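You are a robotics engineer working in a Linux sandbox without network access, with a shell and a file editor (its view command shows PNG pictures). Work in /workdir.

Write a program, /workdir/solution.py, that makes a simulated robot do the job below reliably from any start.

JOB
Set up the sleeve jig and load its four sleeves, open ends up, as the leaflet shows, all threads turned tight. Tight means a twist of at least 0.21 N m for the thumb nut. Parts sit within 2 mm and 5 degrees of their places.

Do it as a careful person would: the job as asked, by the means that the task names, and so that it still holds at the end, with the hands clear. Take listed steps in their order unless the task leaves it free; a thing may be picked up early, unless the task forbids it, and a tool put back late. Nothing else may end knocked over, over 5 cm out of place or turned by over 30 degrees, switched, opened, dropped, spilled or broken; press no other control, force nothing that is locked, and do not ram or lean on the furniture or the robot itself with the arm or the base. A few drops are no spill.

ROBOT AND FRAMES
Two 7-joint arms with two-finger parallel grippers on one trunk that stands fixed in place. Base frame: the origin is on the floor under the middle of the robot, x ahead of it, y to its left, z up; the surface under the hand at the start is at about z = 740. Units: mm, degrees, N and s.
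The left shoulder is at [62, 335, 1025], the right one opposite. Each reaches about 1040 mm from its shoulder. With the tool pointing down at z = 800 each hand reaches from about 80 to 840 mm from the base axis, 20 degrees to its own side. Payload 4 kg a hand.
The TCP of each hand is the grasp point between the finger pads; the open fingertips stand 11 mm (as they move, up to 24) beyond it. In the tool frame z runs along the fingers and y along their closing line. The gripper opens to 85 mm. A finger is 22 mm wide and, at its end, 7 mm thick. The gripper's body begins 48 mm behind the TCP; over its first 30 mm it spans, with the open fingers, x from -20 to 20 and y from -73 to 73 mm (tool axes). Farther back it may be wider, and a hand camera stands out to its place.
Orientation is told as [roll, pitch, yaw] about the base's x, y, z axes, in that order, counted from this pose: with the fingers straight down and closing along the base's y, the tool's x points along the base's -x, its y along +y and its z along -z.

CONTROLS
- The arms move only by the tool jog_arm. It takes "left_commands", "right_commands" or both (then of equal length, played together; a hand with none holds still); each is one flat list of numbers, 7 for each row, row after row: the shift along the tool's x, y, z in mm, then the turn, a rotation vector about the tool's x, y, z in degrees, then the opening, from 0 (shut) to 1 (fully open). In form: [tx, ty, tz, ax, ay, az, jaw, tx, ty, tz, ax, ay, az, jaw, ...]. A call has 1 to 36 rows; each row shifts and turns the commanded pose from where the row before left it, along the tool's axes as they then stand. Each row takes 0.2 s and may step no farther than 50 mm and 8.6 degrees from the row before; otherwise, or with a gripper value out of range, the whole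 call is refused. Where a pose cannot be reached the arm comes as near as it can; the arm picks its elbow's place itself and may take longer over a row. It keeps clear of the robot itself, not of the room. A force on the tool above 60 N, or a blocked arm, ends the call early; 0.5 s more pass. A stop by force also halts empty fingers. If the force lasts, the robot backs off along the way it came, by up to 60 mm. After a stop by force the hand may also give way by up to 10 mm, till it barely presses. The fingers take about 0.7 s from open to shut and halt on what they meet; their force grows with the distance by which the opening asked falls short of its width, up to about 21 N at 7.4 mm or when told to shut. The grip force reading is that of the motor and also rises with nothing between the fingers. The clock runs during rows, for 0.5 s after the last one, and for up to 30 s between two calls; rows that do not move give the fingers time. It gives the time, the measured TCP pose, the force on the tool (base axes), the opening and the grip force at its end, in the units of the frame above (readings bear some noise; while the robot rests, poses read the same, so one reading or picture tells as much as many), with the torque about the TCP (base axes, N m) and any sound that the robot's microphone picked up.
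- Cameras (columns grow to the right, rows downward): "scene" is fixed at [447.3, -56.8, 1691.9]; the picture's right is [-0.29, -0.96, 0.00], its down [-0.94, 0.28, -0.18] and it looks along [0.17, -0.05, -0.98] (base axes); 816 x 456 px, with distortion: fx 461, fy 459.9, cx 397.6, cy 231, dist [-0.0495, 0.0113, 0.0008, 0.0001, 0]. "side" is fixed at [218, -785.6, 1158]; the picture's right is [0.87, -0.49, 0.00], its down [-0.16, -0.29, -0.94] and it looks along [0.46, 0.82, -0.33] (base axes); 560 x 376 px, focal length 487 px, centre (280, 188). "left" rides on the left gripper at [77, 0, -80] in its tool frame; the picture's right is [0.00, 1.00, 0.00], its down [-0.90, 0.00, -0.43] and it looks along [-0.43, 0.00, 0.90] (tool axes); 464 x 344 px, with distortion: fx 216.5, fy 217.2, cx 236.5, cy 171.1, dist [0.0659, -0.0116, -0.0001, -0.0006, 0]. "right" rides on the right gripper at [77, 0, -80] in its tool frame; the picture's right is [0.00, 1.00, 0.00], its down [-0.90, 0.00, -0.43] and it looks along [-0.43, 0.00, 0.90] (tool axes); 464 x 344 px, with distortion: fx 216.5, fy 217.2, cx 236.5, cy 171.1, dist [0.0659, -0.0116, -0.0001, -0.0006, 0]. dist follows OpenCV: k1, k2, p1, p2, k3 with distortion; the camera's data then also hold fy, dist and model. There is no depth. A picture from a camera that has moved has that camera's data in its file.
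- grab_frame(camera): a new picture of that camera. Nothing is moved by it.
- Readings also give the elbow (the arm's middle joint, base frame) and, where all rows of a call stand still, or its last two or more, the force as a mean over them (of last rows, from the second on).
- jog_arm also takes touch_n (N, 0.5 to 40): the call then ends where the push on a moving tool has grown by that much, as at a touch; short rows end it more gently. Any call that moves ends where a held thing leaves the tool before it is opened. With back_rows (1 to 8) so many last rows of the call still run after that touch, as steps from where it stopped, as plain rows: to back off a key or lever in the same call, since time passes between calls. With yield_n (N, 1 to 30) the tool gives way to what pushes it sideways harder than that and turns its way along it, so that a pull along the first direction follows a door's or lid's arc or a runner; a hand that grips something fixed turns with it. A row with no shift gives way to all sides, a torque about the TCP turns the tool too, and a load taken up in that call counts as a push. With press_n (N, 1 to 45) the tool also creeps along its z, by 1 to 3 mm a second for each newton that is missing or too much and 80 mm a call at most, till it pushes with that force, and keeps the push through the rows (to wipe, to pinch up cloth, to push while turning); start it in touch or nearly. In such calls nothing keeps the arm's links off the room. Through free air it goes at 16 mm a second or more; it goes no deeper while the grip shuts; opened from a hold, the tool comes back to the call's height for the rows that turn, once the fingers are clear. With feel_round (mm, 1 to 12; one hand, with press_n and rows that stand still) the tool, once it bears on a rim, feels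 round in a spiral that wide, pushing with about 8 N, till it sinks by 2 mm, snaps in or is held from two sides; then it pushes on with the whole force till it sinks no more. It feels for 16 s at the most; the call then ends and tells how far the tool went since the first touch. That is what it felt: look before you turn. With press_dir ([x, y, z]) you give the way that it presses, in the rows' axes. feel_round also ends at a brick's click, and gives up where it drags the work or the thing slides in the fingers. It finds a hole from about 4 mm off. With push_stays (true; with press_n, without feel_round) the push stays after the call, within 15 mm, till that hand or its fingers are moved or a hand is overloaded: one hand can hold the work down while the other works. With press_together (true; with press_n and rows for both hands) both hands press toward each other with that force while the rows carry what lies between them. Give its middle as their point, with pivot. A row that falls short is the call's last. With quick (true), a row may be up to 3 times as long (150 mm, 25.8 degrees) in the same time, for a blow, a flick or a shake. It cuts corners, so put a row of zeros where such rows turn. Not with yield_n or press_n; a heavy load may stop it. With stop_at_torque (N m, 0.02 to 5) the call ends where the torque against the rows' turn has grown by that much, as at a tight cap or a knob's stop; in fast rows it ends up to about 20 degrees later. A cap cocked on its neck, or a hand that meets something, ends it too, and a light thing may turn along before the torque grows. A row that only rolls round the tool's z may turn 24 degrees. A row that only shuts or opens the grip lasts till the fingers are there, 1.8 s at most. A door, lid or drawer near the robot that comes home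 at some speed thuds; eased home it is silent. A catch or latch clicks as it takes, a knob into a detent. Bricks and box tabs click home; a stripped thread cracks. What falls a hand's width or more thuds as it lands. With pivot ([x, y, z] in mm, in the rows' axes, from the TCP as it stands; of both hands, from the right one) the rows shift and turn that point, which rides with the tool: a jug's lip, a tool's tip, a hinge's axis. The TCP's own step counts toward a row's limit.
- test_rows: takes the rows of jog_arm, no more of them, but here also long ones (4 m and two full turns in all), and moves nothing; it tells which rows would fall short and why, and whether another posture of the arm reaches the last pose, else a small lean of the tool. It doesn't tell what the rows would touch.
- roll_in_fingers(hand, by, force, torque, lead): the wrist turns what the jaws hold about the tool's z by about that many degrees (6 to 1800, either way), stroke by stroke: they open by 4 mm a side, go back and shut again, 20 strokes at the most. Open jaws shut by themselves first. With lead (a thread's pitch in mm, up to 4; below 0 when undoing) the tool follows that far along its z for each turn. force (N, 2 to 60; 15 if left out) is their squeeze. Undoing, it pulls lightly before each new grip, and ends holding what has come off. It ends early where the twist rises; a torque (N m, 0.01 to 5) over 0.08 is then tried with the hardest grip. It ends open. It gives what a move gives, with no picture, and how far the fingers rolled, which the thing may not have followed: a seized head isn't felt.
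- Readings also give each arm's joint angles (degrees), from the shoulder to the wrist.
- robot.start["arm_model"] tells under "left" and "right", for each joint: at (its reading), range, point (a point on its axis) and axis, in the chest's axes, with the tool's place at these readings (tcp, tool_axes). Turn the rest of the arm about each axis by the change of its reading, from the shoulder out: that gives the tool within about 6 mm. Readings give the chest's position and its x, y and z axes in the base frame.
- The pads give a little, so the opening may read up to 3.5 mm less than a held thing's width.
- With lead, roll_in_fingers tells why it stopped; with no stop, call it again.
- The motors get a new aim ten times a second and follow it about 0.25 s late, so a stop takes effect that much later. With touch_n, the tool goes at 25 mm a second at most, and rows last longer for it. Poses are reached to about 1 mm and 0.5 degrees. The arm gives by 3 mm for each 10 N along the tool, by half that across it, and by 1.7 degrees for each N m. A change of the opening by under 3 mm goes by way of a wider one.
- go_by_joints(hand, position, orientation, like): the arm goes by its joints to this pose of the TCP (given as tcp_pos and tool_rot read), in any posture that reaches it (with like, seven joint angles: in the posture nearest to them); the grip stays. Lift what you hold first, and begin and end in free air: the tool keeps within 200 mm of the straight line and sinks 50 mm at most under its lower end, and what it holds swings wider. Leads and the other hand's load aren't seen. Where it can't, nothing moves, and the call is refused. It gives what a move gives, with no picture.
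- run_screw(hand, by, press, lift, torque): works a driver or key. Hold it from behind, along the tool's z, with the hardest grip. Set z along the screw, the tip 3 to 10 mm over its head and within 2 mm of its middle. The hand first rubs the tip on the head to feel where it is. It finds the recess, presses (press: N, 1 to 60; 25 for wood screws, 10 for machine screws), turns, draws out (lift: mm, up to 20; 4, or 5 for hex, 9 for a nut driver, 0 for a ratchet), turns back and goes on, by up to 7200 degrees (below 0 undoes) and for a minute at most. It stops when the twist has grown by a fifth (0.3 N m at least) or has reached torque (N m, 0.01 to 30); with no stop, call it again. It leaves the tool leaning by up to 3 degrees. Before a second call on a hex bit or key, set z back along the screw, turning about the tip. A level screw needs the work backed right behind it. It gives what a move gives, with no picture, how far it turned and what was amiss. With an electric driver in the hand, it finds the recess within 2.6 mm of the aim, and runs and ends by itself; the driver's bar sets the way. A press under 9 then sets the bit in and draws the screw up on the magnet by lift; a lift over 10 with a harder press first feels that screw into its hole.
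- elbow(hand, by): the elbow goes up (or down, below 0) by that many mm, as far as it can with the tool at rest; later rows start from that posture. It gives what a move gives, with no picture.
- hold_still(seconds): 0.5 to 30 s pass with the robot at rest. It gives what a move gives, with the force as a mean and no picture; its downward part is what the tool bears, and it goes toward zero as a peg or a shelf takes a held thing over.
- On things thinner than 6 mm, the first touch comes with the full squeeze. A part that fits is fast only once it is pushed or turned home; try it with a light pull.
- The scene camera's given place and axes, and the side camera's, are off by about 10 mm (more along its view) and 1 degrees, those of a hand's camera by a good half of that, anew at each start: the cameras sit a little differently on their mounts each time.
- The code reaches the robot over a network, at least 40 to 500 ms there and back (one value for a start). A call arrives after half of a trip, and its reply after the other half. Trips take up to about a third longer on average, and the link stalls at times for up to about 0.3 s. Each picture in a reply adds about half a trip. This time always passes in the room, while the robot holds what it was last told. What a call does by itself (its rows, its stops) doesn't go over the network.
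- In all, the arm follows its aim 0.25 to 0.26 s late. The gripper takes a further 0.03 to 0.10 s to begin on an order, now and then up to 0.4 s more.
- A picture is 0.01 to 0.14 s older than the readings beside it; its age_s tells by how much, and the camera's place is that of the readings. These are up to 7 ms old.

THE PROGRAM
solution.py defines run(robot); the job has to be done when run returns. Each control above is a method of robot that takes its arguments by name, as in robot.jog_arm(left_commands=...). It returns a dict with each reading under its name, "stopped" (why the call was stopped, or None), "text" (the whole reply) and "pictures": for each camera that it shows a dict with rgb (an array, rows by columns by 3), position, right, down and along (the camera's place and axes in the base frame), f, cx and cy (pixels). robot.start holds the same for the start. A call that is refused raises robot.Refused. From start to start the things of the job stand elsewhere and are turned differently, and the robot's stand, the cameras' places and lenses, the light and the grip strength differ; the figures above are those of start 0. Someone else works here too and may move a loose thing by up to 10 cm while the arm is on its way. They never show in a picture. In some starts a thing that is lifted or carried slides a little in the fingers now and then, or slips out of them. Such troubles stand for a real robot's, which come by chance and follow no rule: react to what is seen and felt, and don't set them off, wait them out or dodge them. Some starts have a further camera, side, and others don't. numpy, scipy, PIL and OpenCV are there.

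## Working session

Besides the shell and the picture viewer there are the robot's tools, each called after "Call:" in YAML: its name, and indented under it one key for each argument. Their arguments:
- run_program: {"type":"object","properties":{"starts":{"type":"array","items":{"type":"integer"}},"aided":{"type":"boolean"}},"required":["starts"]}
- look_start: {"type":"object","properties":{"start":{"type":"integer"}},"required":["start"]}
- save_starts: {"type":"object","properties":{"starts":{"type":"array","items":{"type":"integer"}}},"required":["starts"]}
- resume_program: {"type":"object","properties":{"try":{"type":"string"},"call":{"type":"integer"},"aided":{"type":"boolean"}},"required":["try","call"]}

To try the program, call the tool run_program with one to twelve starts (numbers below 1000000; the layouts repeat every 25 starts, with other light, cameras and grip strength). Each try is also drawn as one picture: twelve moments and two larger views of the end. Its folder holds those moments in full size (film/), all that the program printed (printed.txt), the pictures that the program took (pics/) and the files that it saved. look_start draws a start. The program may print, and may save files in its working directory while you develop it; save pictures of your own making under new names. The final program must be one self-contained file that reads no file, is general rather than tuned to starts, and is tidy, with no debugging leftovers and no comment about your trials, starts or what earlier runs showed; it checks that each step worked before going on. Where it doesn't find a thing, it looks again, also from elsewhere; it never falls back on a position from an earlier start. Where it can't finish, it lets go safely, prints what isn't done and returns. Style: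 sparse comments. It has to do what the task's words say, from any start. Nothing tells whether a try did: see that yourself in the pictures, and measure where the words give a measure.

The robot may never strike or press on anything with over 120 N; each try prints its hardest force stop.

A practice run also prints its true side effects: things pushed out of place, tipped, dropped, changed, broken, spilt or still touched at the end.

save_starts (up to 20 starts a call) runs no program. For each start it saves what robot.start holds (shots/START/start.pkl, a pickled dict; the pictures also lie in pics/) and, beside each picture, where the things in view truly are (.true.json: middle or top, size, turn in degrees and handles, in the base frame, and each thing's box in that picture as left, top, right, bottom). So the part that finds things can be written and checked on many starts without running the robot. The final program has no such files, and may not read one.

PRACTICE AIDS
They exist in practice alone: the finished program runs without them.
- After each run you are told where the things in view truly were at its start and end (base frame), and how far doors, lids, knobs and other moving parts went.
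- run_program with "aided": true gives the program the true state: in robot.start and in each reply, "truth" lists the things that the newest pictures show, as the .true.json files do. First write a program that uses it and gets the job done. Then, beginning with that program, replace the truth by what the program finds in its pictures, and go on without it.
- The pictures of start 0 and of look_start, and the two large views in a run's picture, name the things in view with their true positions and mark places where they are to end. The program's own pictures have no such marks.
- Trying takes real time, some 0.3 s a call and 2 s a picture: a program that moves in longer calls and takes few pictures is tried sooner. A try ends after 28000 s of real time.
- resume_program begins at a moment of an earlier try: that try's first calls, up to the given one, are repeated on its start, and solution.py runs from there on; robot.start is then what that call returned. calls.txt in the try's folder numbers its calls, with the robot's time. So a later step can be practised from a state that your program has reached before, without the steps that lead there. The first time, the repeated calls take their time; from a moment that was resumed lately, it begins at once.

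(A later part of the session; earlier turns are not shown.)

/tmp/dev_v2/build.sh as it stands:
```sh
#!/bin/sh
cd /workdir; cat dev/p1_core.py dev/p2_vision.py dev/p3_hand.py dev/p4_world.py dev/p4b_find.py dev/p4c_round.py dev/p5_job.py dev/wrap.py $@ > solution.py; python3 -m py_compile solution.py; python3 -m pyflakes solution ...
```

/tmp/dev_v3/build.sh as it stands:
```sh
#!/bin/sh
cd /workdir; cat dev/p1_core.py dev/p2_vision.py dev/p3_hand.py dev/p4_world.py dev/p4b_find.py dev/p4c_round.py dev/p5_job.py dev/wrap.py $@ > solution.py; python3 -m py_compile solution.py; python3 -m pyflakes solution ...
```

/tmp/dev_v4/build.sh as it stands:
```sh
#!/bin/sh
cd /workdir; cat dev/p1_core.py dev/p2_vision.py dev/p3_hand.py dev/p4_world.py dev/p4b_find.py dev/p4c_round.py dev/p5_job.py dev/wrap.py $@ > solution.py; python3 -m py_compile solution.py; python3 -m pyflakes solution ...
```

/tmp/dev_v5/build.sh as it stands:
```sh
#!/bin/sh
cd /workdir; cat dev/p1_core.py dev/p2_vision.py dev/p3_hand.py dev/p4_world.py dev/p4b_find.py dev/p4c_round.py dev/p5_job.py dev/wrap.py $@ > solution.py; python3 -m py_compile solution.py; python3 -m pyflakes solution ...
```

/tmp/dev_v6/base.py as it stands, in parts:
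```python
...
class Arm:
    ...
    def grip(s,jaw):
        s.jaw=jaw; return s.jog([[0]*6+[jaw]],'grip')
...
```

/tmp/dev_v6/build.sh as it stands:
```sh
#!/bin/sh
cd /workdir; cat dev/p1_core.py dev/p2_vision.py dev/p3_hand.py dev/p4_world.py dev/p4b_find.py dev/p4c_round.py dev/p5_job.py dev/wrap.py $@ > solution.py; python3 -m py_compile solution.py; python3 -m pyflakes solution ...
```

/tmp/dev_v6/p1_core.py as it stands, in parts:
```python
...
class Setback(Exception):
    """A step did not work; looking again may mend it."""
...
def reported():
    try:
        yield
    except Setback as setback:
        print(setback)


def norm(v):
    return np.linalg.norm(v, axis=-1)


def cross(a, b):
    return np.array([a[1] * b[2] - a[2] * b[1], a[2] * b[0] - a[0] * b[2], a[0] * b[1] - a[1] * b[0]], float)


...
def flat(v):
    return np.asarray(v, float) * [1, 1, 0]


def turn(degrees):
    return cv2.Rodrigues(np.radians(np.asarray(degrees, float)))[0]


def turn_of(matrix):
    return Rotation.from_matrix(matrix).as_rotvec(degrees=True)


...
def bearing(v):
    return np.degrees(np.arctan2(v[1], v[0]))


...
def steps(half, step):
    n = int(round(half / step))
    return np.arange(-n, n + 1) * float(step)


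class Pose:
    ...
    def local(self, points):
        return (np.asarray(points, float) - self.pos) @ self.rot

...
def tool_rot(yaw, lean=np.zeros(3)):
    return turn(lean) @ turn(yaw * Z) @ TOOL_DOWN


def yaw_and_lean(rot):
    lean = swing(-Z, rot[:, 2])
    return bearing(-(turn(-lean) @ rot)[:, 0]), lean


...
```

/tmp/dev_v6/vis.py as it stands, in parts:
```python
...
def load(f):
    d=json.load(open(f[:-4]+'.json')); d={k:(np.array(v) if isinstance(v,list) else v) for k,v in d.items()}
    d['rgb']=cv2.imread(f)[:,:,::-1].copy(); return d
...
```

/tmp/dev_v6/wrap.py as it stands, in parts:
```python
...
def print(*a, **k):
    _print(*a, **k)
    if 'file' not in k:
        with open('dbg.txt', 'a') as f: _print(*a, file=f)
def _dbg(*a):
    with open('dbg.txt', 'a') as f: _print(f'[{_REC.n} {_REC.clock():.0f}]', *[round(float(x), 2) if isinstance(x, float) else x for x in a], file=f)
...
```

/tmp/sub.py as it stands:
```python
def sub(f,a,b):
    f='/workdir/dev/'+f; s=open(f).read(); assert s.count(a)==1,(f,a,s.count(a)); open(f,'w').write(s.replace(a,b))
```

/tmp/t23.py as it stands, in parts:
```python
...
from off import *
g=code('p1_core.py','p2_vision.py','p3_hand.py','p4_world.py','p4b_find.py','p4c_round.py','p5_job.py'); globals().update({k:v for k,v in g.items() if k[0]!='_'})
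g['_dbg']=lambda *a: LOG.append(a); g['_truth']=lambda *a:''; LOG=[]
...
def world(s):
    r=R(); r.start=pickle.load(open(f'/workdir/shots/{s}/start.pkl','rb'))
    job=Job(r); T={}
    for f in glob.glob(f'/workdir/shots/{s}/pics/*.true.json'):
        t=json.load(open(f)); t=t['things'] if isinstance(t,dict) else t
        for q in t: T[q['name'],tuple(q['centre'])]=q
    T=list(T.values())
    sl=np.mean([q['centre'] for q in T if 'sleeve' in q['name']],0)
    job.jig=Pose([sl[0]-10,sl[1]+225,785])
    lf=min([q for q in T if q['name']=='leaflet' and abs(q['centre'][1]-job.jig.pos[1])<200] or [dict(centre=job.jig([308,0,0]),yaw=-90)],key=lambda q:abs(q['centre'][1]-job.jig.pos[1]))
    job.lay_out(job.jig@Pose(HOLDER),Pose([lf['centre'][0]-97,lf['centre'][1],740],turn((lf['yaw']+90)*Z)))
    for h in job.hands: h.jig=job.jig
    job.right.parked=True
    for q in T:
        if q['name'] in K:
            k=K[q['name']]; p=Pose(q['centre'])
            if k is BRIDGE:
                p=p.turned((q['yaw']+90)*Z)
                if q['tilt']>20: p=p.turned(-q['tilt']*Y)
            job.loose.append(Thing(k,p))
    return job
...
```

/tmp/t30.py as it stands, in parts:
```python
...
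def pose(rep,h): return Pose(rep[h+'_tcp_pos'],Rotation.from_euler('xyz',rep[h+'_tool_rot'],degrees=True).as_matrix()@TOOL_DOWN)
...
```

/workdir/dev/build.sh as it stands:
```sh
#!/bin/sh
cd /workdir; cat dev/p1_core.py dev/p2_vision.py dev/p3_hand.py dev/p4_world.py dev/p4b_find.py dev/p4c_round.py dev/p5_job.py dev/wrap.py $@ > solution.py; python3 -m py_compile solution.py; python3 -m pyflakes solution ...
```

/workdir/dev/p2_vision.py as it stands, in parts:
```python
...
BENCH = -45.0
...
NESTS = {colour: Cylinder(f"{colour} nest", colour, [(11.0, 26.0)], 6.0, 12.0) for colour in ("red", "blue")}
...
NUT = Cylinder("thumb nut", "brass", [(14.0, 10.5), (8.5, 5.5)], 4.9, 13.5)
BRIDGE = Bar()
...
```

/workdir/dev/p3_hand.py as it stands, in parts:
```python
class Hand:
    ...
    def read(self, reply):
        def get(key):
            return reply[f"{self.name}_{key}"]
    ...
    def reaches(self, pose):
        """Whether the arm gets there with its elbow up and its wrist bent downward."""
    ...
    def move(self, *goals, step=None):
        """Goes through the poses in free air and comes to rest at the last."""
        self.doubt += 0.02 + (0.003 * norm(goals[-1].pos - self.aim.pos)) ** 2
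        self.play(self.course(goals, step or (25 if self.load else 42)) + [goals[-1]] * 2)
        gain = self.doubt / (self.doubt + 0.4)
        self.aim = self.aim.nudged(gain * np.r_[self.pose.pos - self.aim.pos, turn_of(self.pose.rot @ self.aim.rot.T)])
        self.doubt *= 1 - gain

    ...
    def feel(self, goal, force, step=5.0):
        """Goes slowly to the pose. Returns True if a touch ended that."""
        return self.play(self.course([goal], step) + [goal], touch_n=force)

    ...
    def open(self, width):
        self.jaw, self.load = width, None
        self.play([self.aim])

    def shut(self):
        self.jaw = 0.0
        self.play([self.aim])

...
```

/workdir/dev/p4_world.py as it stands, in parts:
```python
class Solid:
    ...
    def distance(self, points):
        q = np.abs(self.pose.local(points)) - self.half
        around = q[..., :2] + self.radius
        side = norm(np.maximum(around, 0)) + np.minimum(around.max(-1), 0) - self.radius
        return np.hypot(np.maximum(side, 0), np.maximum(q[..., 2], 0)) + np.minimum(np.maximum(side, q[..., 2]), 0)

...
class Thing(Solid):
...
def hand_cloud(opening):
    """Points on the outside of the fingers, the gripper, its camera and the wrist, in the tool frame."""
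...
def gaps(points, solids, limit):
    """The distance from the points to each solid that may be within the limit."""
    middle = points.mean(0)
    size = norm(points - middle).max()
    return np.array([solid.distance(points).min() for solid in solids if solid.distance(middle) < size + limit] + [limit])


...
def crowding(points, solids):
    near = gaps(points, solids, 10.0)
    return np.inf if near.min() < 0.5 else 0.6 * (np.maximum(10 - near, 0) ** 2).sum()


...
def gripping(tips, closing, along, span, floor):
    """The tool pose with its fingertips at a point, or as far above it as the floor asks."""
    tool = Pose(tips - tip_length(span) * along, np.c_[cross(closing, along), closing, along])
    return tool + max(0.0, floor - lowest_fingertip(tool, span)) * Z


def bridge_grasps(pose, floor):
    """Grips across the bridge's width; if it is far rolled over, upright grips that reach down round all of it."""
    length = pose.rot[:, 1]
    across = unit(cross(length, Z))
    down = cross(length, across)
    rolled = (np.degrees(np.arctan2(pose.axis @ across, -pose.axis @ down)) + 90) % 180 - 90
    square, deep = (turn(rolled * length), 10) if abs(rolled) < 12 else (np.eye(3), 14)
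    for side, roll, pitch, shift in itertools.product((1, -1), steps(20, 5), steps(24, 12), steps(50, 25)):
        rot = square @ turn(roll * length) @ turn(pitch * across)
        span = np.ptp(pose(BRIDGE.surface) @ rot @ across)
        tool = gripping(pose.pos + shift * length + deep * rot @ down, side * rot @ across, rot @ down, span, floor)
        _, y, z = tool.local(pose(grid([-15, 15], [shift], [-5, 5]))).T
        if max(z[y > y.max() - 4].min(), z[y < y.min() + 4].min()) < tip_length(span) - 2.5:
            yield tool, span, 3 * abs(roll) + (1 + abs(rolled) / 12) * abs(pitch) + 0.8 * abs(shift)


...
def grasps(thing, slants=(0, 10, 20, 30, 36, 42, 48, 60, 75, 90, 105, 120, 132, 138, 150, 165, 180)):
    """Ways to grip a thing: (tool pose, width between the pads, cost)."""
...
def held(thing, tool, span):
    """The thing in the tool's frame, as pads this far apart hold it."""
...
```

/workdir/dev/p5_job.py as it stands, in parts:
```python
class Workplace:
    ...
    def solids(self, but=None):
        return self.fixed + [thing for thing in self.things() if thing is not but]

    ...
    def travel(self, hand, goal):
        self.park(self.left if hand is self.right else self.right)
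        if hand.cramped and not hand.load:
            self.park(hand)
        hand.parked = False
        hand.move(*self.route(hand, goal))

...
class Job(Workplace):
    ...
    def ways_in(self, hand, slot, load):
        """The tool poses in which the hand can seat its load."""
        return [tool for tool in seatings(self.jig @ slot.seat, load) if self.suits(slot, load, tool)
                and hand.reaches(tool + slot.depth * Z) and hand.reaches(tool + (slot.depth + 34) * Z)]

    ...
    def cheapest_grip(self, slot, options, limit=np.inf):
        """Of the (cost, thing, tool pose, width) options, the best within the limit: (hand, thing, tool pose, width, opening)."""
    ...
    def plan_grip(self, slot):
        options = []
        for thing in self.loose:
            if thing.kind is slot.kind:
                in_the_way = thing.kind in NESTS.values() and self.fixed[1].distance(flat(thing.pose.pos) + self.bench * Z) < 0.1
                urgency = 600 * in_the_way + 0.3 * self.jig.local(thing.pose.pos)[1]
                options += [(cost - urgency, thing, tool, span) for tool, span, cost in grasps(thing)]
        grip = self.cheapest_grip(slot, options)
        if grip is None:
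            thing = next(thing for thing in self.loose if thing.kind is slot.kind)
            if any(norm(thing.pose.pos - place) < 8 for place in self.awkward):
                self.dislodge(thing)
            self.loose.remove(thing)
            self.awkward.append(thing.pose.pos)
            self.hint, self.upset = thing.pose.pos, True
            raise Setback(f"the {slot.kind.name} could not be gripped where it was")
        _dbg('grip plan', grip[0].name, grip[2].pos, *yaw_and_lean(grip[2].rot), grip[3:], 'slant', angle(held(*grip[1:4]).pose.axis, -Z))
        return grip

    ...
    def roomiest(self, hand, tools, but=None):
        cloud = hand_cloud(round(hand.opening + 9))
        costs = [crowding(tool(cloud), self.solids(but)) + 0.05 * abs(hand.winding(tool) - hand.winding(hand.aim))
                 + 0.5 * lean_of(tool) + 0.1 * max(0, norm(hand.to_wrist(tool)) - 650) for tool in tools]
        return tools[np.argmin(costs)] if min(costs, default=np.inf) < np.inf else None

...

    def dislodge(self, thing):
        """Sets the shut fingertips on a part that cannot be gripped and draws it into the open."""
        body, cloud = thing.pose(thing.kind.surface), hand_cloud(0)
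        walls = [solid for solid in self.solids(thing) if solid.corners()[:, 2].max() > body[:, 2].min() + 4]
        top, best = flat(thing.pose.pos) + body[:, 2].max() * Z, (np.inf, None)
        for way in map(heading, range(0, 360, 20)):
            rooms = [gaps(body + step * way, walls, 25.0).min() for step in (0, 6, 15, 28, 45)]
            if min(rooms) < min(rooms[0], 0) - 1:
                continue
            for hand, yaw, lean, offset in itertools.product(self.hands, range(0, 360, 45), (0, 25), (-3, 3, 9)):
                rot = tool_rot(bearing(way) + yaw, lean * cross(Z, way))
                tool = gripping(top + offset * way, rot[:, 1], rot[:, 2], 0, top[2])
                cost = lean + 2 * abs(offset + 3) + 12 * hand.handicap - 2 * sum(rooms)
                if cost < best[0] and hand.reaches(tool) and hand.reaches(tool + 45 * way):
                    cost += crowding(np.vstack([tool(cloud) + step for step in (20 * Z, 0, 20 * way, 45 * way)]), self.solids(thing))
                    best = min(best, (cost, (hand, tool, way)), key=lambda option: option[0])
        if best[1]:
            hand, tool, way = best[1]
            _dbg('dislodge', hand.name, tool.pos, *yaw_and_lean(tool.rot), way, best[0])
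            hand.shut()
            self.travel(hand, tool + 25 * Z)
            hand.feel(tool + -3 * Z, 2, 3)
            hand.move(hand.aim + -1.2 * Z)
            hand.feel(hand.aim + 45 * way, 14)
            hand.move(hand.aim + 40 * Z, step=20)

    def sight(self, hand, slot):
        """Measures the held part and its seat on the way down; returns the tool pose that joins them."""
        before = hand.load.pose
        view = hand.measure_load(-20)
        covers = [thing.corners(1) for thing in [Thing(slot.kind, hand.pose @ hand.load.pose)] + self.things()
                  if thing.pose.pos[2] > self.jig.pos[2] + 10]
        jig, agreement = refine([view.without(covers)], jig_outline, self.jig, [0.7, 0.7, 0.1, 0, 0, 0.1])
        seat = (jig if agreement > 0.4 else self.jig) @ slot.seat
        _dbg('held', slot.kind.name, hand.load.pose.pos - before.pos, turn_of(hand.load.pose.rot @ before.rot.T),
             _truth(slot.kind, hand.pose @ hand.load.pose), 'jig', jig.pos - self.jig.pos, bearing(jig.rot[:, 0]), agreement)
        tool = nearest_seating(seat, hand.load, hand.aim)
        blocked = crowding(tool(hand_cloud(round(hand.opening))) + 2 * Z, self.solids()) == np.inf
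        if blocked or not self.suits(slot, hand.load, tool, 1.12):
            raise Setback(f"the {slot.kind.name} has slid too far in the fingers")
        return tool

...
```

```bash
cd /workdir; python3 - <<'E'
exec(open('/tmp/sub.py').read())
sub('p5_job.py','''        if grip is None:
            thing = next(thing for thing in self.loose if thing.kind is slot.kind)
            if any(norm(thing.pose.pos - place) < 8 for place in self.awkward):
                self.dislodge(thing)
            self.loose.remove(thing)
            self.awkward.append(thing.pose.pos)
            self.hint, self.upset = thing.pose.pos, True
            raise Setback(f"the {slot.kind.name} could not be gripped where it was")
''','''        thing = grip[1] if grip else next(thing for thing in self.loose if thing.kind is slot.kind)
        misses = [tool for tool in self.failed_grips if thing.distance(tool.pos) < 35]
        if grip is None or len(misses) > 2:
            self.hint, self.upset = thing.pose.pos, True
            self.failed_grips = [tool for tool in self.failed_grips if tool not in misses]
            if misses or any(norm(thing.pose.pos - place) < 8 for place in self.awkward):
                with reported():
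                    self.dislodge(thing)
            self.loose.remove(thing)
            self.awkward.append(thing.pose.pos)
            raise Setback(f"the {slot.kind.name} could not be gripped where it was")
''')
s=open('dev/p5_job.py').read()
a=s.index('    def dislodge(self'); b=s.index('    def sight(self')
s=s[:a]+'''    def dislodge(self, thing):
        """Sets the shut fingertips on a part that cannot be gripped and draws it into the open."""
        body, cloud = thing.pose(thing.kind.surface), hand_cloud(0)
        middle = body[norm(body - thing.pose.pos) < 45]
        walls = [solid for solid in self.solids(thing) if solid.top > body[:, 2].min() + 4]
        top, best = flat(thing.pose.pos) + middle[:, 2].max() * Z, (np.inf, None)
        tightest = min(gaps(body, walls, 25.0).min(), 0) - 1
        for way in map(heading, range(0, 360, 20)) if tightest > -6 else ():
            free = itertools.takewhile(lambda step: gaps(body + step * way, walls, 25.0).min() > tightest, range(0, 45, 3))
            room, reach = max((gaps(middle + step * way, walls, 25.0).min(), step) for step in free)
            pull = (reach + 4) * way
            for hand, yaw, lean, offset in itertools.product(self.hands, range(0, 360, 45), (0, 25), (-3, 3, 9)):
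                rot = tool_rot(bearing(way) + yaw, lean * cross(Z, way))
                tool = gripping(top + offset * way, rot[:, 1], rot[:, 2], 0, top[2])
                cost = lean + 2 * abs(offset + 3) + 12 * hand.handicap + 0.5 * reach - 8 * room
                if reach and cost < best[0] and hand.reaches(tool) and hand.reaches(tool + pull):
                    cost += crowding(np.vstack([tool(cloud) + step for step in (20 * Z, 0, pull / 2, pull)]), self.solids(thing))
                    best = min(best, (cost, (hand, tool, pull)), key=lambda option: option[0])
        if best[1] is None:
            raise Setback(f"the {thing.kind.name} cannot be drawn into the open")
        hand, tool, pull = best[1]
        _dbg('dislodge', hand.name, tool.pos, *yaw_and_lean(tool.rot), pull, best[0])
        hand.shut()
        self.travel(hand, tool + 25 * Z)
        hand.feel(tool + -3 * Z, 2, 3)
        hand.move(hand.aim + -1.2 * Z)
        hand.feel(hand.aim + pull, 14)
        hand.move(hand.aim + 40 * Z, step=20)

'''+s[b:]
open('dev/p5_job.py','w').write(s)
s=open('/tmp/t23.py').read().replace("    for h in job.hands: h.jig=job.jig\n","")
open('/tmp/t23.py','w').write(s)
E
cat > /tmp/t83.py <<'E'
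__name__='x'
exec(open('/tmp/t23.py').read())
job=world(1); print(job.jig.pos)
slot=job.steps[1][0]
for s in job.steps[0]: s.thing=Thing(s.kind,job.jig@s.seat)
job.loose=[t for t in job.loose if t.kind not in (BRIDGE,*NESTS.values())]
for h in job.hands:
    for f in ('shut','feel','move'): setattr(h,f,lambda *a,**k:None)
job.travel=lambda *a:None
for x,y,yaw in ((73,-9,0),(76,-9,0),(80,0,0),(84,0,0),(88,0,0),(-73,20,0),(-80,0,3),(-85,0,0)):
    th=Thing(BRIDGE,job.jig@Pose([x,y,BENCH+5],turn(yaw*Z))); job.loose.append(th); t=time.time()
    G=grasps(th); grip=job.cheapest_grip(slot,[(c,th,tool,span) for tool,span,c in G])
    print(x,y,len(G),LOG[-1],grip and (grip[0].name,job.jig.local(grip[2].pos),yaw_and_lean(grip[2].rot),grip[4]),round(time.time()-t))
    if not grip: t=time.time(); job.dislodge(th); print('   ',LOG[-1],round(time.time()-t))
    job.loose.remove(th)
E
python3 /tmp/t83.py; timeout 400 python3 /tmp/t23.py 0 1 2 3 4 5 6 7 8 9 10 11 12 > /tmp/a1.txt 2>&1 & timeout 400 python3 /tmp/t23.py 13 14 15 16 17 18 19 20 21 22 23 24 > /tmp/a2.txt 2>&1; wait; cat /tmp/a1.txt /tmp/a2.txt | grep -B1 "bridge\|Error"
```

```text
[ 555. -220.  785.]
73 -9 110 ('cost', inf) None 6
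    ('dislodge', 'right', array([ 630.82, -227.97,  774.  ]), np.float64(110.0), array([ 0., -0.,  0.]), array([20.67,  7.52,  0.  ]), np.float64(-102.59317192153681)) 3
76 -9 110 ('cost', inf) None 5
    ('dislodge', 'right', array([ 628.7 , -230.93,  774.  ]), np.float64(85.0), array([ 0., -0.,  0.]), array([16.85, 14.14,  0.  ]), np.float64(-114.33118926526504)) 2
80 0 110 ('cost', inf) None 7
    ('dislodge', 'right', array([ 633.5, -222.6,  774. ]), np.float64(105.00000000000001), array([ 0., -0.,  0.]), array([12.5 , 21.65,  0.  ]), np.float64(-121.5)) 2
84 0 110 ('cost', np.float64(147.93976558469186)) ('right', array([ 84.  ,   0.  , -20.86]), (np.float64(-90.0), array([ 0., -0.,  0.])), 36) 5
88 0 110 ('cost', np.float64(102.91596800683679)) ('right', array([ 88.  ,   0.  , -20.86]), (np.float64(-90.0), array([ 0., -0.,  0.])), 41) 3
-73 20 110 ('cost', inf) None 7
    ('dislodge', 'left', array([ 479.18, -198.97,  774.  ]), np.float64(-109.99999999999999), array([ 0., -0.,  0.]), array([-9.4 ,  3.42,  0.  ]), np.float64(-29.64139708196122)) 3
-80 0 110 ('cost', inf) None 6
    ('dislodge', 'left', array([ 475.52, -217.05,  774.  ]), np.float64(-100.0), array([ 0., -0.,  0.]), array([ -3.82, -21.67,   0.  ]), np.float64(-33.82164307570332)) 1
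-85 0 110 ('cost', np.float64(132.6588788130709)) ('right', array([-85.  ,   0.  , -20.86]), (np.float64(-90.0), array([ 0., -0.,  0.])), 36) 5
    red nest 30 mm left of the middle left [-131.  196.  -32.] lean 10 op 40 cost -47 direct True 2.0
    guide bridge the guide bridge could not be gripped where it was []
--
start 8 [ 655. -170.  785.]
    guide bridge right [ 98.  86. -31.] lean 5 op 48 cost 209 direct False 1.1
--
start 16 [655. -70. 785.]
    guide bridge the guide bridge could not be gripped where it was []
--
    red nest 74 mm right of the middle left [279. 175. -32.] lean 36 op 33 cost 62 direct False 1.9
    guide bridge right [ 92.  15. -33.] lean 0 op 42 cost 236 direct False 2.9
```

```bash
cd /workdir; cat /tmp/a1.txt /tmp/a2.txt | grep "start\|bridge" | grep -B1 bridge; cat > /tmp/t84.py <<'E'
__name__='x'
exec(open('/tmp/t23.py').read())
for s in map(int,sys.argv[1:]):
    job=world(s); slot=job.steps[1][0]
    for sl in job.steps[0]: sl.thing=Thing(sl.kind,job.jig@sl.seat)
    job.loose=[t for t in job.loose if t.kind not in NESTS.values()]
    th=[t for t in job.loose if t.kind is BRIDGE][0]
    print(s,job.jig.local(th.pose.pos),turn_of(th.pose.rot),'leaflet',job.jig.local(job.leaflet.pose([-20,0,-148])),[(t.kind.name,job.jig.local(t.pose.pos)) for t in job.loose if t.kind is NUT])
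    G=grasps(th); print(len(G),[sum(h.reaches(t) for t,_,_ in G) for h in job.hands])
    for tool,span,c in sorted(G,key=lambda o:o[2]):
        if any(h.reaches(tool) for h in job.hands):
            pts=tool(hand_cloud(round(span+6))); d=[so.distance(pts).min() for so in job.solids(th)]
            print('  ',round(c),*yaw_and_lean(tool.rot),round(span),np.argmin(d),round(min(d),1)); 
            if (k:=globals().get('k',0)+1)%8==0: break
E
python3 /tmp/t84.py $(cat /tmp/a1.txt /tmp/a2.txt | grep "start\|bridge" | grep -B1 "could not" | grep start | awk '{print $2}')
```

```text
start 6 [655. -70. 785.]
    guide bridge the guide bridge could not be gripped where it was []
--
start 8 [ 655. -170.  785.]
    guide bridge right [ 98.  86. -31.] lean 5 op 48 cost 209 direct False 1.1
--
start 16 [655. -70. 785.]
    guide bridge the guide bridge could not be gripped where it was []
--
start 18 [ 605. -170.  785.]
    guide bridge right [ 92.  15. -33.] lean 0 op 42 cost 236 direct False 2.9
6 [135.   0. -26.] [0. 0. 0.] leaflet [211.   0. -45.] [('thumb nut', array([-204.,  153.,  -37.])), ('thumb nut', array([-137.,  252.,  -37.]))]
110 [0, 0]
16 [142.   1. -26.] [0. 0. 8.] leaflet [211.   0. -45.] [('thumb nut', array([-187.,  198.,  -37.])), ('thumb nut', array([-156.,   41.,  -37.]))]
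110 [0, 0]
```

```bash
cd /workdir; grep -h -A3 -e "----- guide bridge" runs/01*_start{16,31,41,6}/printed.txt 2>/dev/null | grep "grip plan" | cut -c1-150; python3 - <<'E'
exec(open('/tmp/sub.py').read())
sub('p4_world.py','''    for side, roll, pitch, shift in itertools.product((1, -1), steps(20, 5), steps(24, 12), steps(50, 25)):''','''    for side, roll, pitch, shift, sink in itertools.product((1, -1), steps(20, 5), steps(24, 12), steps(50, 25), (0, 8)):''')
sub('p4_world.py','''rot @ down, span, floor)
        _, y, z''','''rot @ down, span, floor - sink)
        _, y, z''')
sub('p4_world.py','''abs(pitch) + 0.8 * abs(shift)
''','''abs(pitch) + 0.8 * abs(shift) + sink
''')
E
cat > /tmp/t84.py <<'E'
__name__='x'
exec(open('/tmp/t23.py').read())
for s in map(int,sys.argv[1:]):
    job=world(s); slot=job.steps[1][0]
    for sl in job.steps[0]: sl.thing=Thing(sl.kind,job.jig@sl.seat)
    job.loose=[t for t in job.loose if t.kind not in NESTS.values()]
    th=[t for t in job.loose if t.kind is BRIDGE][0]; t0=time.time()
    try: hand,thing,tool,span,op=job.plan_grip(slot)
    except Setback as e: print(s,e); continue
    hand.load=held(thing,tool,span); hand.aim=tool; hand.opening=span; job.loose.remove(thing)
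    w=job.roomiest(hand,job.ways_in(hand,slot,hand.load))
    print(s,job.jig.pos[:2],job.jig.local(th.pose.pos),hand.name,'cost',round(LOG[-2][1]),'lean',yaw_and_lean(tool.rot)[1][:2],'load',hand.load.pose.pos,'op',op,'direct',w is not None,round(time.time()-t0))
E
python3 /tmp/t84.py $(seq 0 12) > /tmp/a1.txt & python3 /tmp/t84.py $(seq 13 24) > /tmp/a2.txt; wait; cat /tmp/a1.txt /tmp/a2.txt | sed 's/  */ /g'; python3 /tmp/t83.py | grep -v dislodge
```

```text
[106 238] grip plan right [788.  -75.  782.2] -88.36 [24.3 -6.9  0. ] (np.float64(30.757398370229225), 49) 63.14 slant 24.0
[173 425] grip plan right [794.4 -72.  783.2] -81.11 [13.7 -9.6  0. ] (np.float64(31.280714367035785), 49) 196.36 slant 15.57
[189 463] grip plan right [ 448.7 -234.2  764.2] 92.06 [-0.8  2.4  0. ] (np.float64(30.00000000000017), 48) 91.48 slant 0.0
0 [ 605. -170.] [135. 0. -26.] right cost 20 lean [ 0. -0.] load [ 0. 0. 19.14] op 48 direct True 1
1 [ 555. -220.] [122. -17. -26.] right cost 25 lean [ 0. -0.] load [ 0. 0. 19.14] op 48 direct True 1
2 [ 555. -220.] [120. -1. -26.] right cost 19 lean [ 0. -0.] load [ 0. 0. 19.14] op 48 direct True 1
3 [ 655. -170.] [134. 16. -26.] right cost 43 lean [11.84 -5.34] load [-2.24 -0. 23.11] op 49 direct True 1
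4 [ 605. -220.] [135. 0. -26.] right cost 19 lean [ 0. -0.] load [ 0. 0. 19.14] op 48 direct True 1
5 [ 605. -220.] [135. 0. -26.] right cost 20 lean [ 0. -0.] load [ 0. 0. 19.14] op 48 direct True 1
6 [655. -70.] [135. 0. -26.] right cost 86 lean [24.03 -4.7 ] load [21.07 -0. 26.7 ] op 49 direct True 1
7 [ 555. -170.] [150. 19. -26.] right cost 14 lean [ 0. -0.] load [ 0. 0. 19.14] op 48 direct True 1
8 [ 655. -170.] [ 98. 86. -31.] right cost 223 lean [ 0.52 -4.97] load [25. -0. 12.58] op 48 direct False 2
9 [ 605. -120.] [135. 18. -26.] right cost 26 lean [11.97 0.84] load [-1.78 -0. 21.02] op 48 direct True 1
10 [ 555. -170.] [141. -74. -27.] right cost 53 lean [ 0. -0.] load [ 0. 0. 19.14] op 48 direct True 1
11 [605. -20.] [157. -85. -27.] right cost 89 lean [23.99 -0.84] load [-26.95 0. 11.71] op 48 direct True 1
12 [ 605. -120.] [131. -16. -26.] right cost 24 lean [ 0. -0.] load [ 0. 0. 19.14] op 48 direct True 1
13 [ 605. -220.] [135. 0. -26.] right cost 20 lean [ 0. -0.] load [ 0. 0. 19.14] op 48 direct True 1
14 [655. -20.] [118. 20. -26.] right cost 60 lean [23.75 -5.95] load [-1.77 -0. 16.53] op 49 direct True 1
15 [605. -70.] [134. 17. -26.] right cost 27 lean [12. -0.] load [-1.78 0. 21.02] op 48 direct True 0
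16 [655. -70.] [142. 1. -26.] right cost 225 lean [ 2.09 -14.85] load [-0. -0. 17.41] op 50 direct False 0
17 [ 605. -170.] [165. 15. -26.] right cost 31 lean [-0.09 -5. ] load [ 0. -0. 21.29] op 49 direct True 0
18 [ 605. -170.] [ 92. 15. -33.] right cost 238 lean [ 0. -0.] load [ 0. 0. 12.04] op 42 direct False 5
19 [ 655. -170.] [121. -17. -26.] right cost 40 lean [ 0. -5.] load [ 0. -0. 21.29] op 49 direct True 1
20 [ 605. -170.] [156. -15. -26.] right cost 36 lean [12. 0.21] load [-1.78 0. 21.02] op 48 direct True 1
21 [ 555. -170.] [135. 0. -26.] right cost 19 lean [ 0. -0.] load [ 0. 0. 19.14] op 48 direct True 1
22 [605. -70.] [135. 0. -26.] right cost 32 lean [12. -0.] load [-1.78 0. 21.02] op 48 direct True 1
23 [555. -70.] [135. 0. -26.] right cost 20 lean [ 0. -0.] load [ 0. 0. 19.14] op 48 direct True 0
24 [ 555. -120.] [116. -80. -27.] right cost 59 lean [-11.99 -0.42] load [ 1.78 0. 21.02] op 48 direct True 1
[ 555. -220.  785.]
73 -9 480 ('cost', inf) None 20
76 -9 480 ('cost', inf) None 25
80 0 480 ('cost', inf) None 24
84 0 480 ('cost', np.float64(147.93976558469186)) ('right', array([ 84.  ,   0.  , -20.86]), (np.float64(-90.0), array([ 0., -0.,  0.])), 36) 13
88 0 480 ('cost', np.float64(102.91596800683679)) ('right', array([ 88.  ,   0.  , -20.86]), (np.float64(-90.0), array([ 0., -0.,  0.])), 41) 10
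-73 20 480 ('cost', inf) None 25
-80 0 480 ('cost', inf) None 24
-85 0 480 ('cost', np.float64(132.6588788130709)) ('right', array([-85.  ,   0.  , -20.86]), (np.float64(-90.0), array([ 0., -0.,  0.])), 36) 14
```

```bash
cd /workdir; sh dev/build.sh
```

```text
(no output)
```

Call:
run_program:
  starts: [51,56,1041,1053,1019,6,18,11]
  aided: true

```text
start 51: the program ran to its end; ended at 863 s after 252 calls; force stops 0; side effects: none; picture: runs/023_start51/film.png
truly, at the start (base frame, mm): blue nest middle [423.0, -256.0, 753.0], turned -1.0 degrees; aluminium sleeve middle [543.0, -465.0, 778.0], turned 90.0 degrees; red nest middle [754.0, 76.0, 753.0], turned 18.0 degrees; copper sleeve middle [543.0, -425.0, 778.0], turned 90.0 degrees; blue nest middle [449.0, 6.0, 753.0], turned -12.0 degrees; aluminium sleeve middle [587.0, -425.0, 778.0], turned 90.0 degrees; red nest middle [677.0, 15.0, 753.0], turned 83.0 degrees; copper sleeve middle [587.0, -465.0, 778.0], turned 90.0 degrees; guide bridge middle [677.0, -237.0, 759.0], turned -90.0 degrees; thumb nut middle [502.0, 179.0, 748.0], turned -150.0 degrees; thumb nut middle [441.0, -185.0, 748.0], turned -30.0 degrees; gripper body middle [548.0, -615.0, 769.0], turned -90.0 degrees
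truly, at the end (base frame, mm): blue nest middle [555.0, -250.0, 786.0], turned 0.0 degrees; aluminium sleeve middle [556.0, -250.0, 813.0], turned 119.0 degrees; red nest middle [555.0, -294.0, 786.0], turned -7.0 degrees; copper sleeve middle [555.0, -190.0, 813.0], turned 120.0 degrees; blue nest middle [555.0, -146.0, 786.0], turned -27.0 degrees; aluminium sleeve middle [555.0, -146.0, 813.0], turned 120.0 degrees; red nest middle [555.0, -190.0, 786.0], turned 78.0 degrees; copper sleeve middle [555.0, -294.0, 814.0], turned 120.0 degrees; guide bridge middle [556.0, -219.0, 814.0], turned -90.0 degrees; thumb nut middle [555.0, -92.0, 827.0], turned 86.0 degrees; thumb nut middle [555.0, -348.0, 827.0], turned -153.0 degrees; gripper body middle [548.0, -615.0, 769.0], turned -90.0 degrees; gripper body middle [548.0, -695.0, 769.0], turned -90.0 degrees; centring bush middle [495.0, -760.0, 749.0], turned 90.0 degrees
The jig is set up and loaded.
real time 1205 cpu 87

start 56: the program ran to its end; ended at 1189 s after 416 calls; force stops 0; side effects: none; picture: runs/023_start56/film.png
truly, at the start (base frame, mm): blue nest middle [743.0, -83.0, 753.0], turned 142.0 degrees; aluminium sleeve middle [643.0, -315.0, 778.0], turned 90.0 degrees; red nest middle [758.0, 116.0, 753.0], turned 32.0 degrees; copper sleeve middle [643.0, -275.0, 778.0], turned 90.0 degrees; blue nest middle [469.0, -92.0, 753.0], turned -169.0 degrees; aluminium sleeve middle [687.0, -275.0, 778.0], turned 90.0 degrees; red nest middle [524.0, 126.0, 753.0], turned -148.0 degrees; copper sleeve middle [687.0, -315.0, 778.0], turned 90.0 degrees; guide bridge middle [790.0, -70.0, 759.0], turned -90.0 degrees; thumb nut middle [451.0, 83.0, 748.0], turned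 -100.0 degrees; thumb nut middle [518.0, 182.0, 748.0], turned -119.0 degrees
truly, at the end (base frame, mm): blue nest middle [655.0, -100.0, 786.0], turned 127.0 degrees; aluminium sleeve middle [655.0, -100.0, 813.0], turned -164.0 degrees; red nest middle [655.0, -143.0, 786.0], turned 18.0 degrees; copper sleeve middle [655.0, -40.0, 813.0], turned 106.0 degrees; blue nest middle [655.0, 4.0, 786.0], turned -154.0 degrees; aluminium sleeve middle [655.0, 4.0, 813.0], turned 15.0 degrees; red nest middle [655.0, -40.0, 786.0], turned 168.0 degrees; copper sleeve middle [655.0, -143.0, 813.0], turned 105.0 degrees; guide bridge middle [655.0, -70.0, 814.0], turned 90.0 degrees; thumb nut middle [655.0, -198.0, 827.0], turned 103.0 degrees; thumb nut middle [655.0, 58.0, 827.0], turned 132.0 degrees; centring bush middle [595.0, -610.0, 749.0], turned 90.0 degrees; gripper body middle [648.0, -465.0, 769.0], turned -90.0 degrees; gripper body middle [648.0, -545.0, 769.0], turned -90.0 degrees; centring bush middle [650.0, -610.0, 749.0], turned 90.0 degrees
guide bridge: the fingers missed the guide bridge
aluminium sleeve 30 mm right of the middle: the aluminium sleeve 30 mm right of the middle does not go in
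aluminium sleeve 30 mm right of the middle: the aluminium sleeve is not as it was seen
aluminium sleeve 30 mm right of the middle: the aluminium sleeve is not as it was seen
aluminium sleeve 30 mm right of the middle: the aluminium sleeve is not as it was seen
aluminium sleeve 30 mm right of the middle: the fingers missed the aluminium sleeve
the aluminium sleeve cannot be drawn into the open
aluminium sleeve 30 mm right of the middle: the aluminium sleeve could not be gripped where it was
The jig is set up and loaded.
real time 1619 cpu 147

start 1041: the program ran to its end; ended at 951 s after 308 calls; force stops 0; side effects: none; picture: runs/023_start1041/film.png
truly, at the start (base frame, mm): blue nest middle [741.0, 143.0, 753.0], turned 116.0 degrees; aluminium sleeve middle [643.0, -315.0, 778.0], turned 90.0 degrees; red nest middle [559.0, -52.0, 753.0], turned 93.0 degrees; copper sleeve middle [643.0, -275.0, 778.0], turned 90.0 degrees; blue nest middle [664.0, 168.0, 753.0], turned 129.0 degrees; aluminium sleeve middle [687.0, -275.0, 778.0], turned 90.0 degrees; red nest middle [482.0, 61.0, 753.0], turned -105.0 degrees; copper sleeve middle [687.0, -315.0, 778.0], turned 90.0 degrees; guide bridge middle [797.0, -69.0, 759.0], turned -83.0 degrees; thumb nut middle [468.0, 128.0, 748.0], turned -65.0 degrees; thumb nut middle [499.0, -29.0, 748.0], turned 101.0 degrees; gripper body middle [648.0, -465.0, 769.0], turned -90.0 degrees
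truly, at the end (base frame, mm): blue nest middle [655.0, -100.0, 786.0], turned 101.0 degrees; aluminium sleeve middle [655.0, -100.0, 813.0], turned 104.0 degrees; red nest middle [655.0, -144.0, 786.0], turned 93.0 degrees; copper sleeve middle [655.0, -40.0, 813.0], turned 105.0 degrees; blue nest middle [655.0, 4.0, 786.0], turned 113.0 degrees; aluminium sleeve middle [656.0, 4.0, 813.0], turned 59.0 degrees; red nest middle [655.0, -40.0, 786.0], turned -30.0 degrees; copper sleeve middle [656.0, -144.0, 813.0], turned 105.0 degrees; guide bridge middle [656.0, -69.0, 814.0], turned 90.0 degrees; thumb nut middle [655.0, 58.0, 827.0], turned -111.0 degrees; thumb nut middle [655.0, -198.0, 827.0], turned 27.0 degrees; centring bush middle [595.0, -610.0, 749.0], turned 90.0 degrees; gripper body middle [648.0, -465.0, 769.0], turned -90.0 degrees; gripper body middle [648.0, -545.0, 769.0], turned -90.0 degrees; centring bush middle [650.0, -610.0, 749.0], turned 90.0 degrees
thumb nut 128 mm right of the middle: the fingers missed the thumb nut
The jig is set up and loaded.
real time 1246 cpu 96

start 1053: the program ran to its end; ended at 873 s after 263 calls; force stops 0; side effects: none; picture: runs/023_start1053/film.png
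truly, at the start (base frame, mm): blue nest middle [661.0, 79.0, 753.0], turned -100.0 degrees; aluminium sleeve middle [643.0, -415.0, 778.0], turned 90.0 degrees; red nest middle [841.0, 2.0, 753.0], turned 49.0 degrees; copper sleeve middle [643.0, -375.0, 778.0], turned 90.0 degrees; blue nest middle [721.0, 40.0, 753.0], turned 33.0 degrees; aluminium sleeve middle [687.0, -375.0, 778.0], turned 90.0 degrees; red nest middle [668.0, 31.0, 753.0], turned -135.0 degrees; copper sleeve middle [687.0, -415.0, 778.0], turned 90.0 degrees; guide bridge middle [789.0, -154.0, 759.0], turned -92.0 degrees; thumb nut middle [611.0, 42.0, 748.0], turned 104.0 degrees; thumb nut middle [519.0, -202.0, 748.0], turned 98.0 degrees
truly, at the end (base frame, mm): blue nest middle [655.0, -96.0, 786.0], turned -115.0 degrees; aluminium sleeve middle [655.0, -199.0, 813.0], turned 105.0 degrees; red nest middle [655.0, -244.0, 786.0], turned 64.0 degrees; copper sleeve middle [655.0, -139.0, 813.0], turned 105.0 degrees; blue nest middle [655.0, -200.0, 786.0], turned 18.0 degrees; aluminium sleeve middle [655.0, -96.0, 813.0], turned 120.0 degrees; red nest middle [655.0, -140.0, 786.0], turned -151.0 degrees; copper sleeve middle [655.0, -244.0, 813.0], turned 105.0 degrees; guide bridge middle [654.0, -170.0, 814.0], turned -90.0 degrees; thumb nut middle [655.0, -42.0, 827.0], turned -19.0 degrees; thumb nut middle [655.0, -298.0, 827.0], turned 77.0 degrees; gripper body middle [648.0, -565.0, 769.0], turned -90.0 degrees
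The jig is set up and loaded.
real time 1153 cpu 89

start 1019: the program ran to its end; ended at 844 s after 272 calls; force stops 0; side effects: none; picture: runs/023_start1019/film.png
truly, at the start (base frame, mm): blue nest middle [630.0, 37.0, 753.0], turned 146.0 degrees; aluminium sleeve middle [643.0, -415.0, 778.0], turned 90.0 degrees; red nest middle [706.0, 31.0, 753.0], turned -167.0 degrees; copper sleeve middle [643.0, -375.0, 778.0], turned 90.0 degrees; blue nest middle [546.0, -92.0, 753.0], turned 56.0 degrees; aluminium sleeve middle [687.0, -375.0, 778.0], turned 90.0 degrees; red nest middle [725.0, -175.0, 753.0], turned -112.0 degrees; copper sleeve middle [687.0, -415.0, 778.0], turned 90.0 degrees; guide bridge middle [776.0, -187.0, 759.0], turned -90.0 degrees; thumb nut middle [783.0, 36.0, 748.0], turned 167.0 degrees; thumb nut middle [752.0, 100.0, 748.0], turned 1.0 degrees
truly, at the end (base frame, mm): blue nest middle [655.0, -96.0, 786.0], turned 132.0 degrees; aluminium sleeve middle [655.0, -199.0, 813.0], turned 105.0 degrees; red nest middle [655.0, -140.0, 786.0], turned 163.0 degrees; copper sleeve middle [655.0, -140.0, 813.0], turned 105.0 degrees; blue nest middle [655.0, -199.0, 786.0], turned 40.0 degrees; aluminium sleeve middle [655.0, -96.0, 814.0], turned 120.0 degrees; red nest middle [655.0, -244.0, 786.0], turned -112.0 degrees; copper sleeve middle [655.0, -244.0, 814.0], turned 105.0 degrees; guide bridge middle [655.0, -169.0, 814.0], turned -90.0 degrees; thumb nut middle [655.0, -298.0, 827.0], turned 134.0 degrees; thumb nut middle [655.0, -42.0, 827.0], turned -167.0 degrees; gripper body middle [648.0, -565.0, 769.0], turned -90.0 degrees
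The jig is set up and loaded.
real time 1185 cpu 98

start 6: the program ran to its end; ended at 799 s after 258 calls; force stops 0; side effects: none; picture: runs/023_start6/film.png
truly, at the start (base frame, mm): blue nest middle [743.0, -84.0, 753.0], turned 142.0 degrees; aluminium sleeve middle [643.0, -315.0, 778.0], turned 90.0 degrees; red nest middle [758.0, 116.0, 753.0], turned 32.0 degrees; copper sleeve middle [643.0, -275.0, 778.0], turned 90.0 degrees; blue nest middle [469.0, -93.0, 753.0], turned -169.0 degrees; aluminium sleeve middle [687.0, -275.0, 778.0], turned 90.0 degrees; red nest middle [524.0, 126.0, 753.0], turned -148.0 degrees; copper sleeve middle [687.0, -315.0, 778.0], turned 90.0 degrees; guide bridge middle [790.0, -70.0, 759.0], turned -90.0 degrees; thumb nut middle [451.0, 83.0, 748.0], turned -100.0 degrees; thumb nut middle [518.0, 182.0, 748.0], turned -119.0 degrees; gripper body middle [648.0, -465.0, 769.0], turned -90.0 degrees
truly, at the end (base frame, mm): blue nest middle [655.0, -100.0, 786.0], turned 143.0 degrees; aluminium sleeve middle [655.0, -101.0, 813.0], turned 105.0 degrees; red nest middle [655.0, -144.0, 786.0], turned 31.0 degrees; copper sleeve middle [655.0, -40.0, 813.0], turned 105.0 degrees; blue nest middle [655.0, 4.0, 786.0], turned -169.0 degrees; aluminium sleeve middle [655.0, 4.0, 813.0], turned 15.0 degrees; red nest middle [655.0, -40.0, 786.0], turned -163.0 degrees; copper sleeve middle [655.0, -145.0, 813.0], turned 76.0 degrees; guide bridge middle [655.0, -71.0, 814.0], turned -90.0 degrees; thumb nut middle [655.0, -198.0, 827.0], turned 101.0 degrees; thumb nut middle [655.0, 58.0, 827.0], turned 177.0 degrees; centring bush middle [595.0, -610.0, 749.0], turned 90.0 degrees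; gripper body middle [648.0, -465.0, 769.0], turned -90.0 degrees; gripper body middle [648.0, -545.0, 769.0], turned -90.0 degrees; centring bush middle [650.0, -610.0, 749.0], turned 90.0 degrees
thumb nut 128 mm left of the middle: the thumb nut slipped out of the fingers
The jig is set up and loaded.
real time 1111 cpu 90

start 18: the program ran to its end; ended at 843 s after 290 calls; force stops 0; side effects: none; picture: runs/023_start18/film.png
truly, at the start (base frame, mm): blue nest middle [474.0, -176.0, 753.0], turned -22.0 degrees; aluminium sleeve middle [593.0, -415.0, 778.0], turned 90.0 degrees; red nest middle [716.0, 124.0, 753.0], turned 113.0 degrees; copper sleeve middle [593.0, -375.0, 778.0], turned 90.0 degrees; blue nest middle [680.0, 233.0, 753.0], turned -107.0 degrees; aluminium sleeve middle [637.0, -375.0, 778.0], turned 90.0 degrees; red nest middle [884.0, 5.0, 753.0], turned -178.0 degrees; copper sleeve middle [637.0, -415.0, 778.0], turned 90.0 degrees; guide bridge middle [697.0, -155.0, 752.0], turned -90.0 degrees; thumb nut middle [402.0, 35.0, 748.0], turned -115.0 degrees; thumb nut middle [499.0, 116.0, 748.0], turned -58.0 degrees; leaflet middle [894.0, -237.0, 873.0], turned -93.0 degrees
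truly, at the end (base frame, mm): blue nest middle [605.0, -200.0, 786.0], turned -21.0 degrees; aluminium sleeve middle [605.0, -199.0, 813.0], turned 120.0 degrees; red nest middle [605.0, -140.0, 786.0], turned 68.0 degrees; copper sleeve middle [606.0, -140.0, 813.0], turned 119.0 degrees; blue nest middle [605.0, -96.0, 786.0], turned -137.0 degrees; aluminium sleeve middle [606.0, -96.0, 813.0], turned 120.0 degrees; red nest middle [605.0, -244.0, 786.0], turned 92.0 degrees; copper sleeve middle [606.0, -244.0, 813.0], turned 105.0 degrees; guide bridge middle [605.0, -170.0, 814.0], turned -90.0 degrees; thumb nut middle [605.0, -298.0, 827.0], turned -174.0 degrees; thumb nut middle [605.0, -42.0, 827.0], turned 178.0 degrees; gripper body middle [598.0, -565.0, 769.0], turned -90.0 degrees; gripper body middle [598.0, -645.0, 769.0], turned -90.0 degrees; centring bush middle [545.0, -710.0, 749.0], turned 90.0 degrees
The jig is set up and loaded.
real time 1153 cpu 107

start 11: the program ran to its end; ended at 741 s after 225 calls; force stops 0; side effects: none; picture: runs/023_start11/film.png
truly, at the start (base frame, mm): blue nest middle [488.0, 111.0, 753.0], turned -124.0 degrees; aluminium sleeve middle [593.0, -265.0, 778.0], turned 90.0 degrees; red nest middle [596.0, 159.0, 753.0], turned 6.0 degrees; copper sleeve middle [593.0, -225.0, 778.0], turned 90.0 degrees; blue nest middle [692.0, 259.0, 753.0], turned -134.0 degrees; aluminium sleeve middle [637.0, -225.0, 778.0], turned 90.0 degrees; red nest middle [688.0, -7.0, 753.0], turned -23.0 degrees; copper sleeve middle [637.0, -265.0, 778.0], turned 90.0 degrees; guide bridge middle [762.0, -105.0, 758.0], turned -92.0 degrees; thumb nut middle [358.0, 172.0, 748.0], turned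 -77.0 degrees; thumb nut middle [643.0, 213.0, 748.0], turned -179.0 degrees
truly, at the end (base frame, mm): blue nest middle [605.0, -50.0, 786.0], turned -139.0 degrees; aluminium sleeve middle [605.0, -50.0, 813.0], turned 105.0 degrees; red nest middle [605.0, 11.0, 786.0], turned -8.0 degrees; copper sleeve middle [605.0, 11.0, 813.0], turned 105.0 degrees; blue nest middle [605.0, 54.0, 786.0], turned -149.0 degrees; aluminium sleeve middle [606.0, 55.0, 813.0], turned 120.0 degrees; red nest middle [605.0, -94.0, 786.0], turned -24.0 degrees; copper sleeve middle [606.0, -94.0, 813.0], turned 105.0 degrees; guide bridge middle [605.0, -20.0, 814.0], turned -90.0 degrees; thumb nut middle [605.0, -148.0, 827.0], turned 113.0 degrees; thumb nut middle [605.0, 108.0, 827.0], turned 118.0 degrees; centring bush middle [545.0, -560.0, 749.0], turned 90.0 degrees; gripper body middle [598.0, -415.0, 769.0], turned -90.0 degrees; gripper body middle [598.0, -495.0, 769.0], turned -90.0 degrees; centring bush middle [600.0, -560.0, 749.0], turned 90.0 degrees
The jig is set up and loaded.
real time 1024 cpu 85
```

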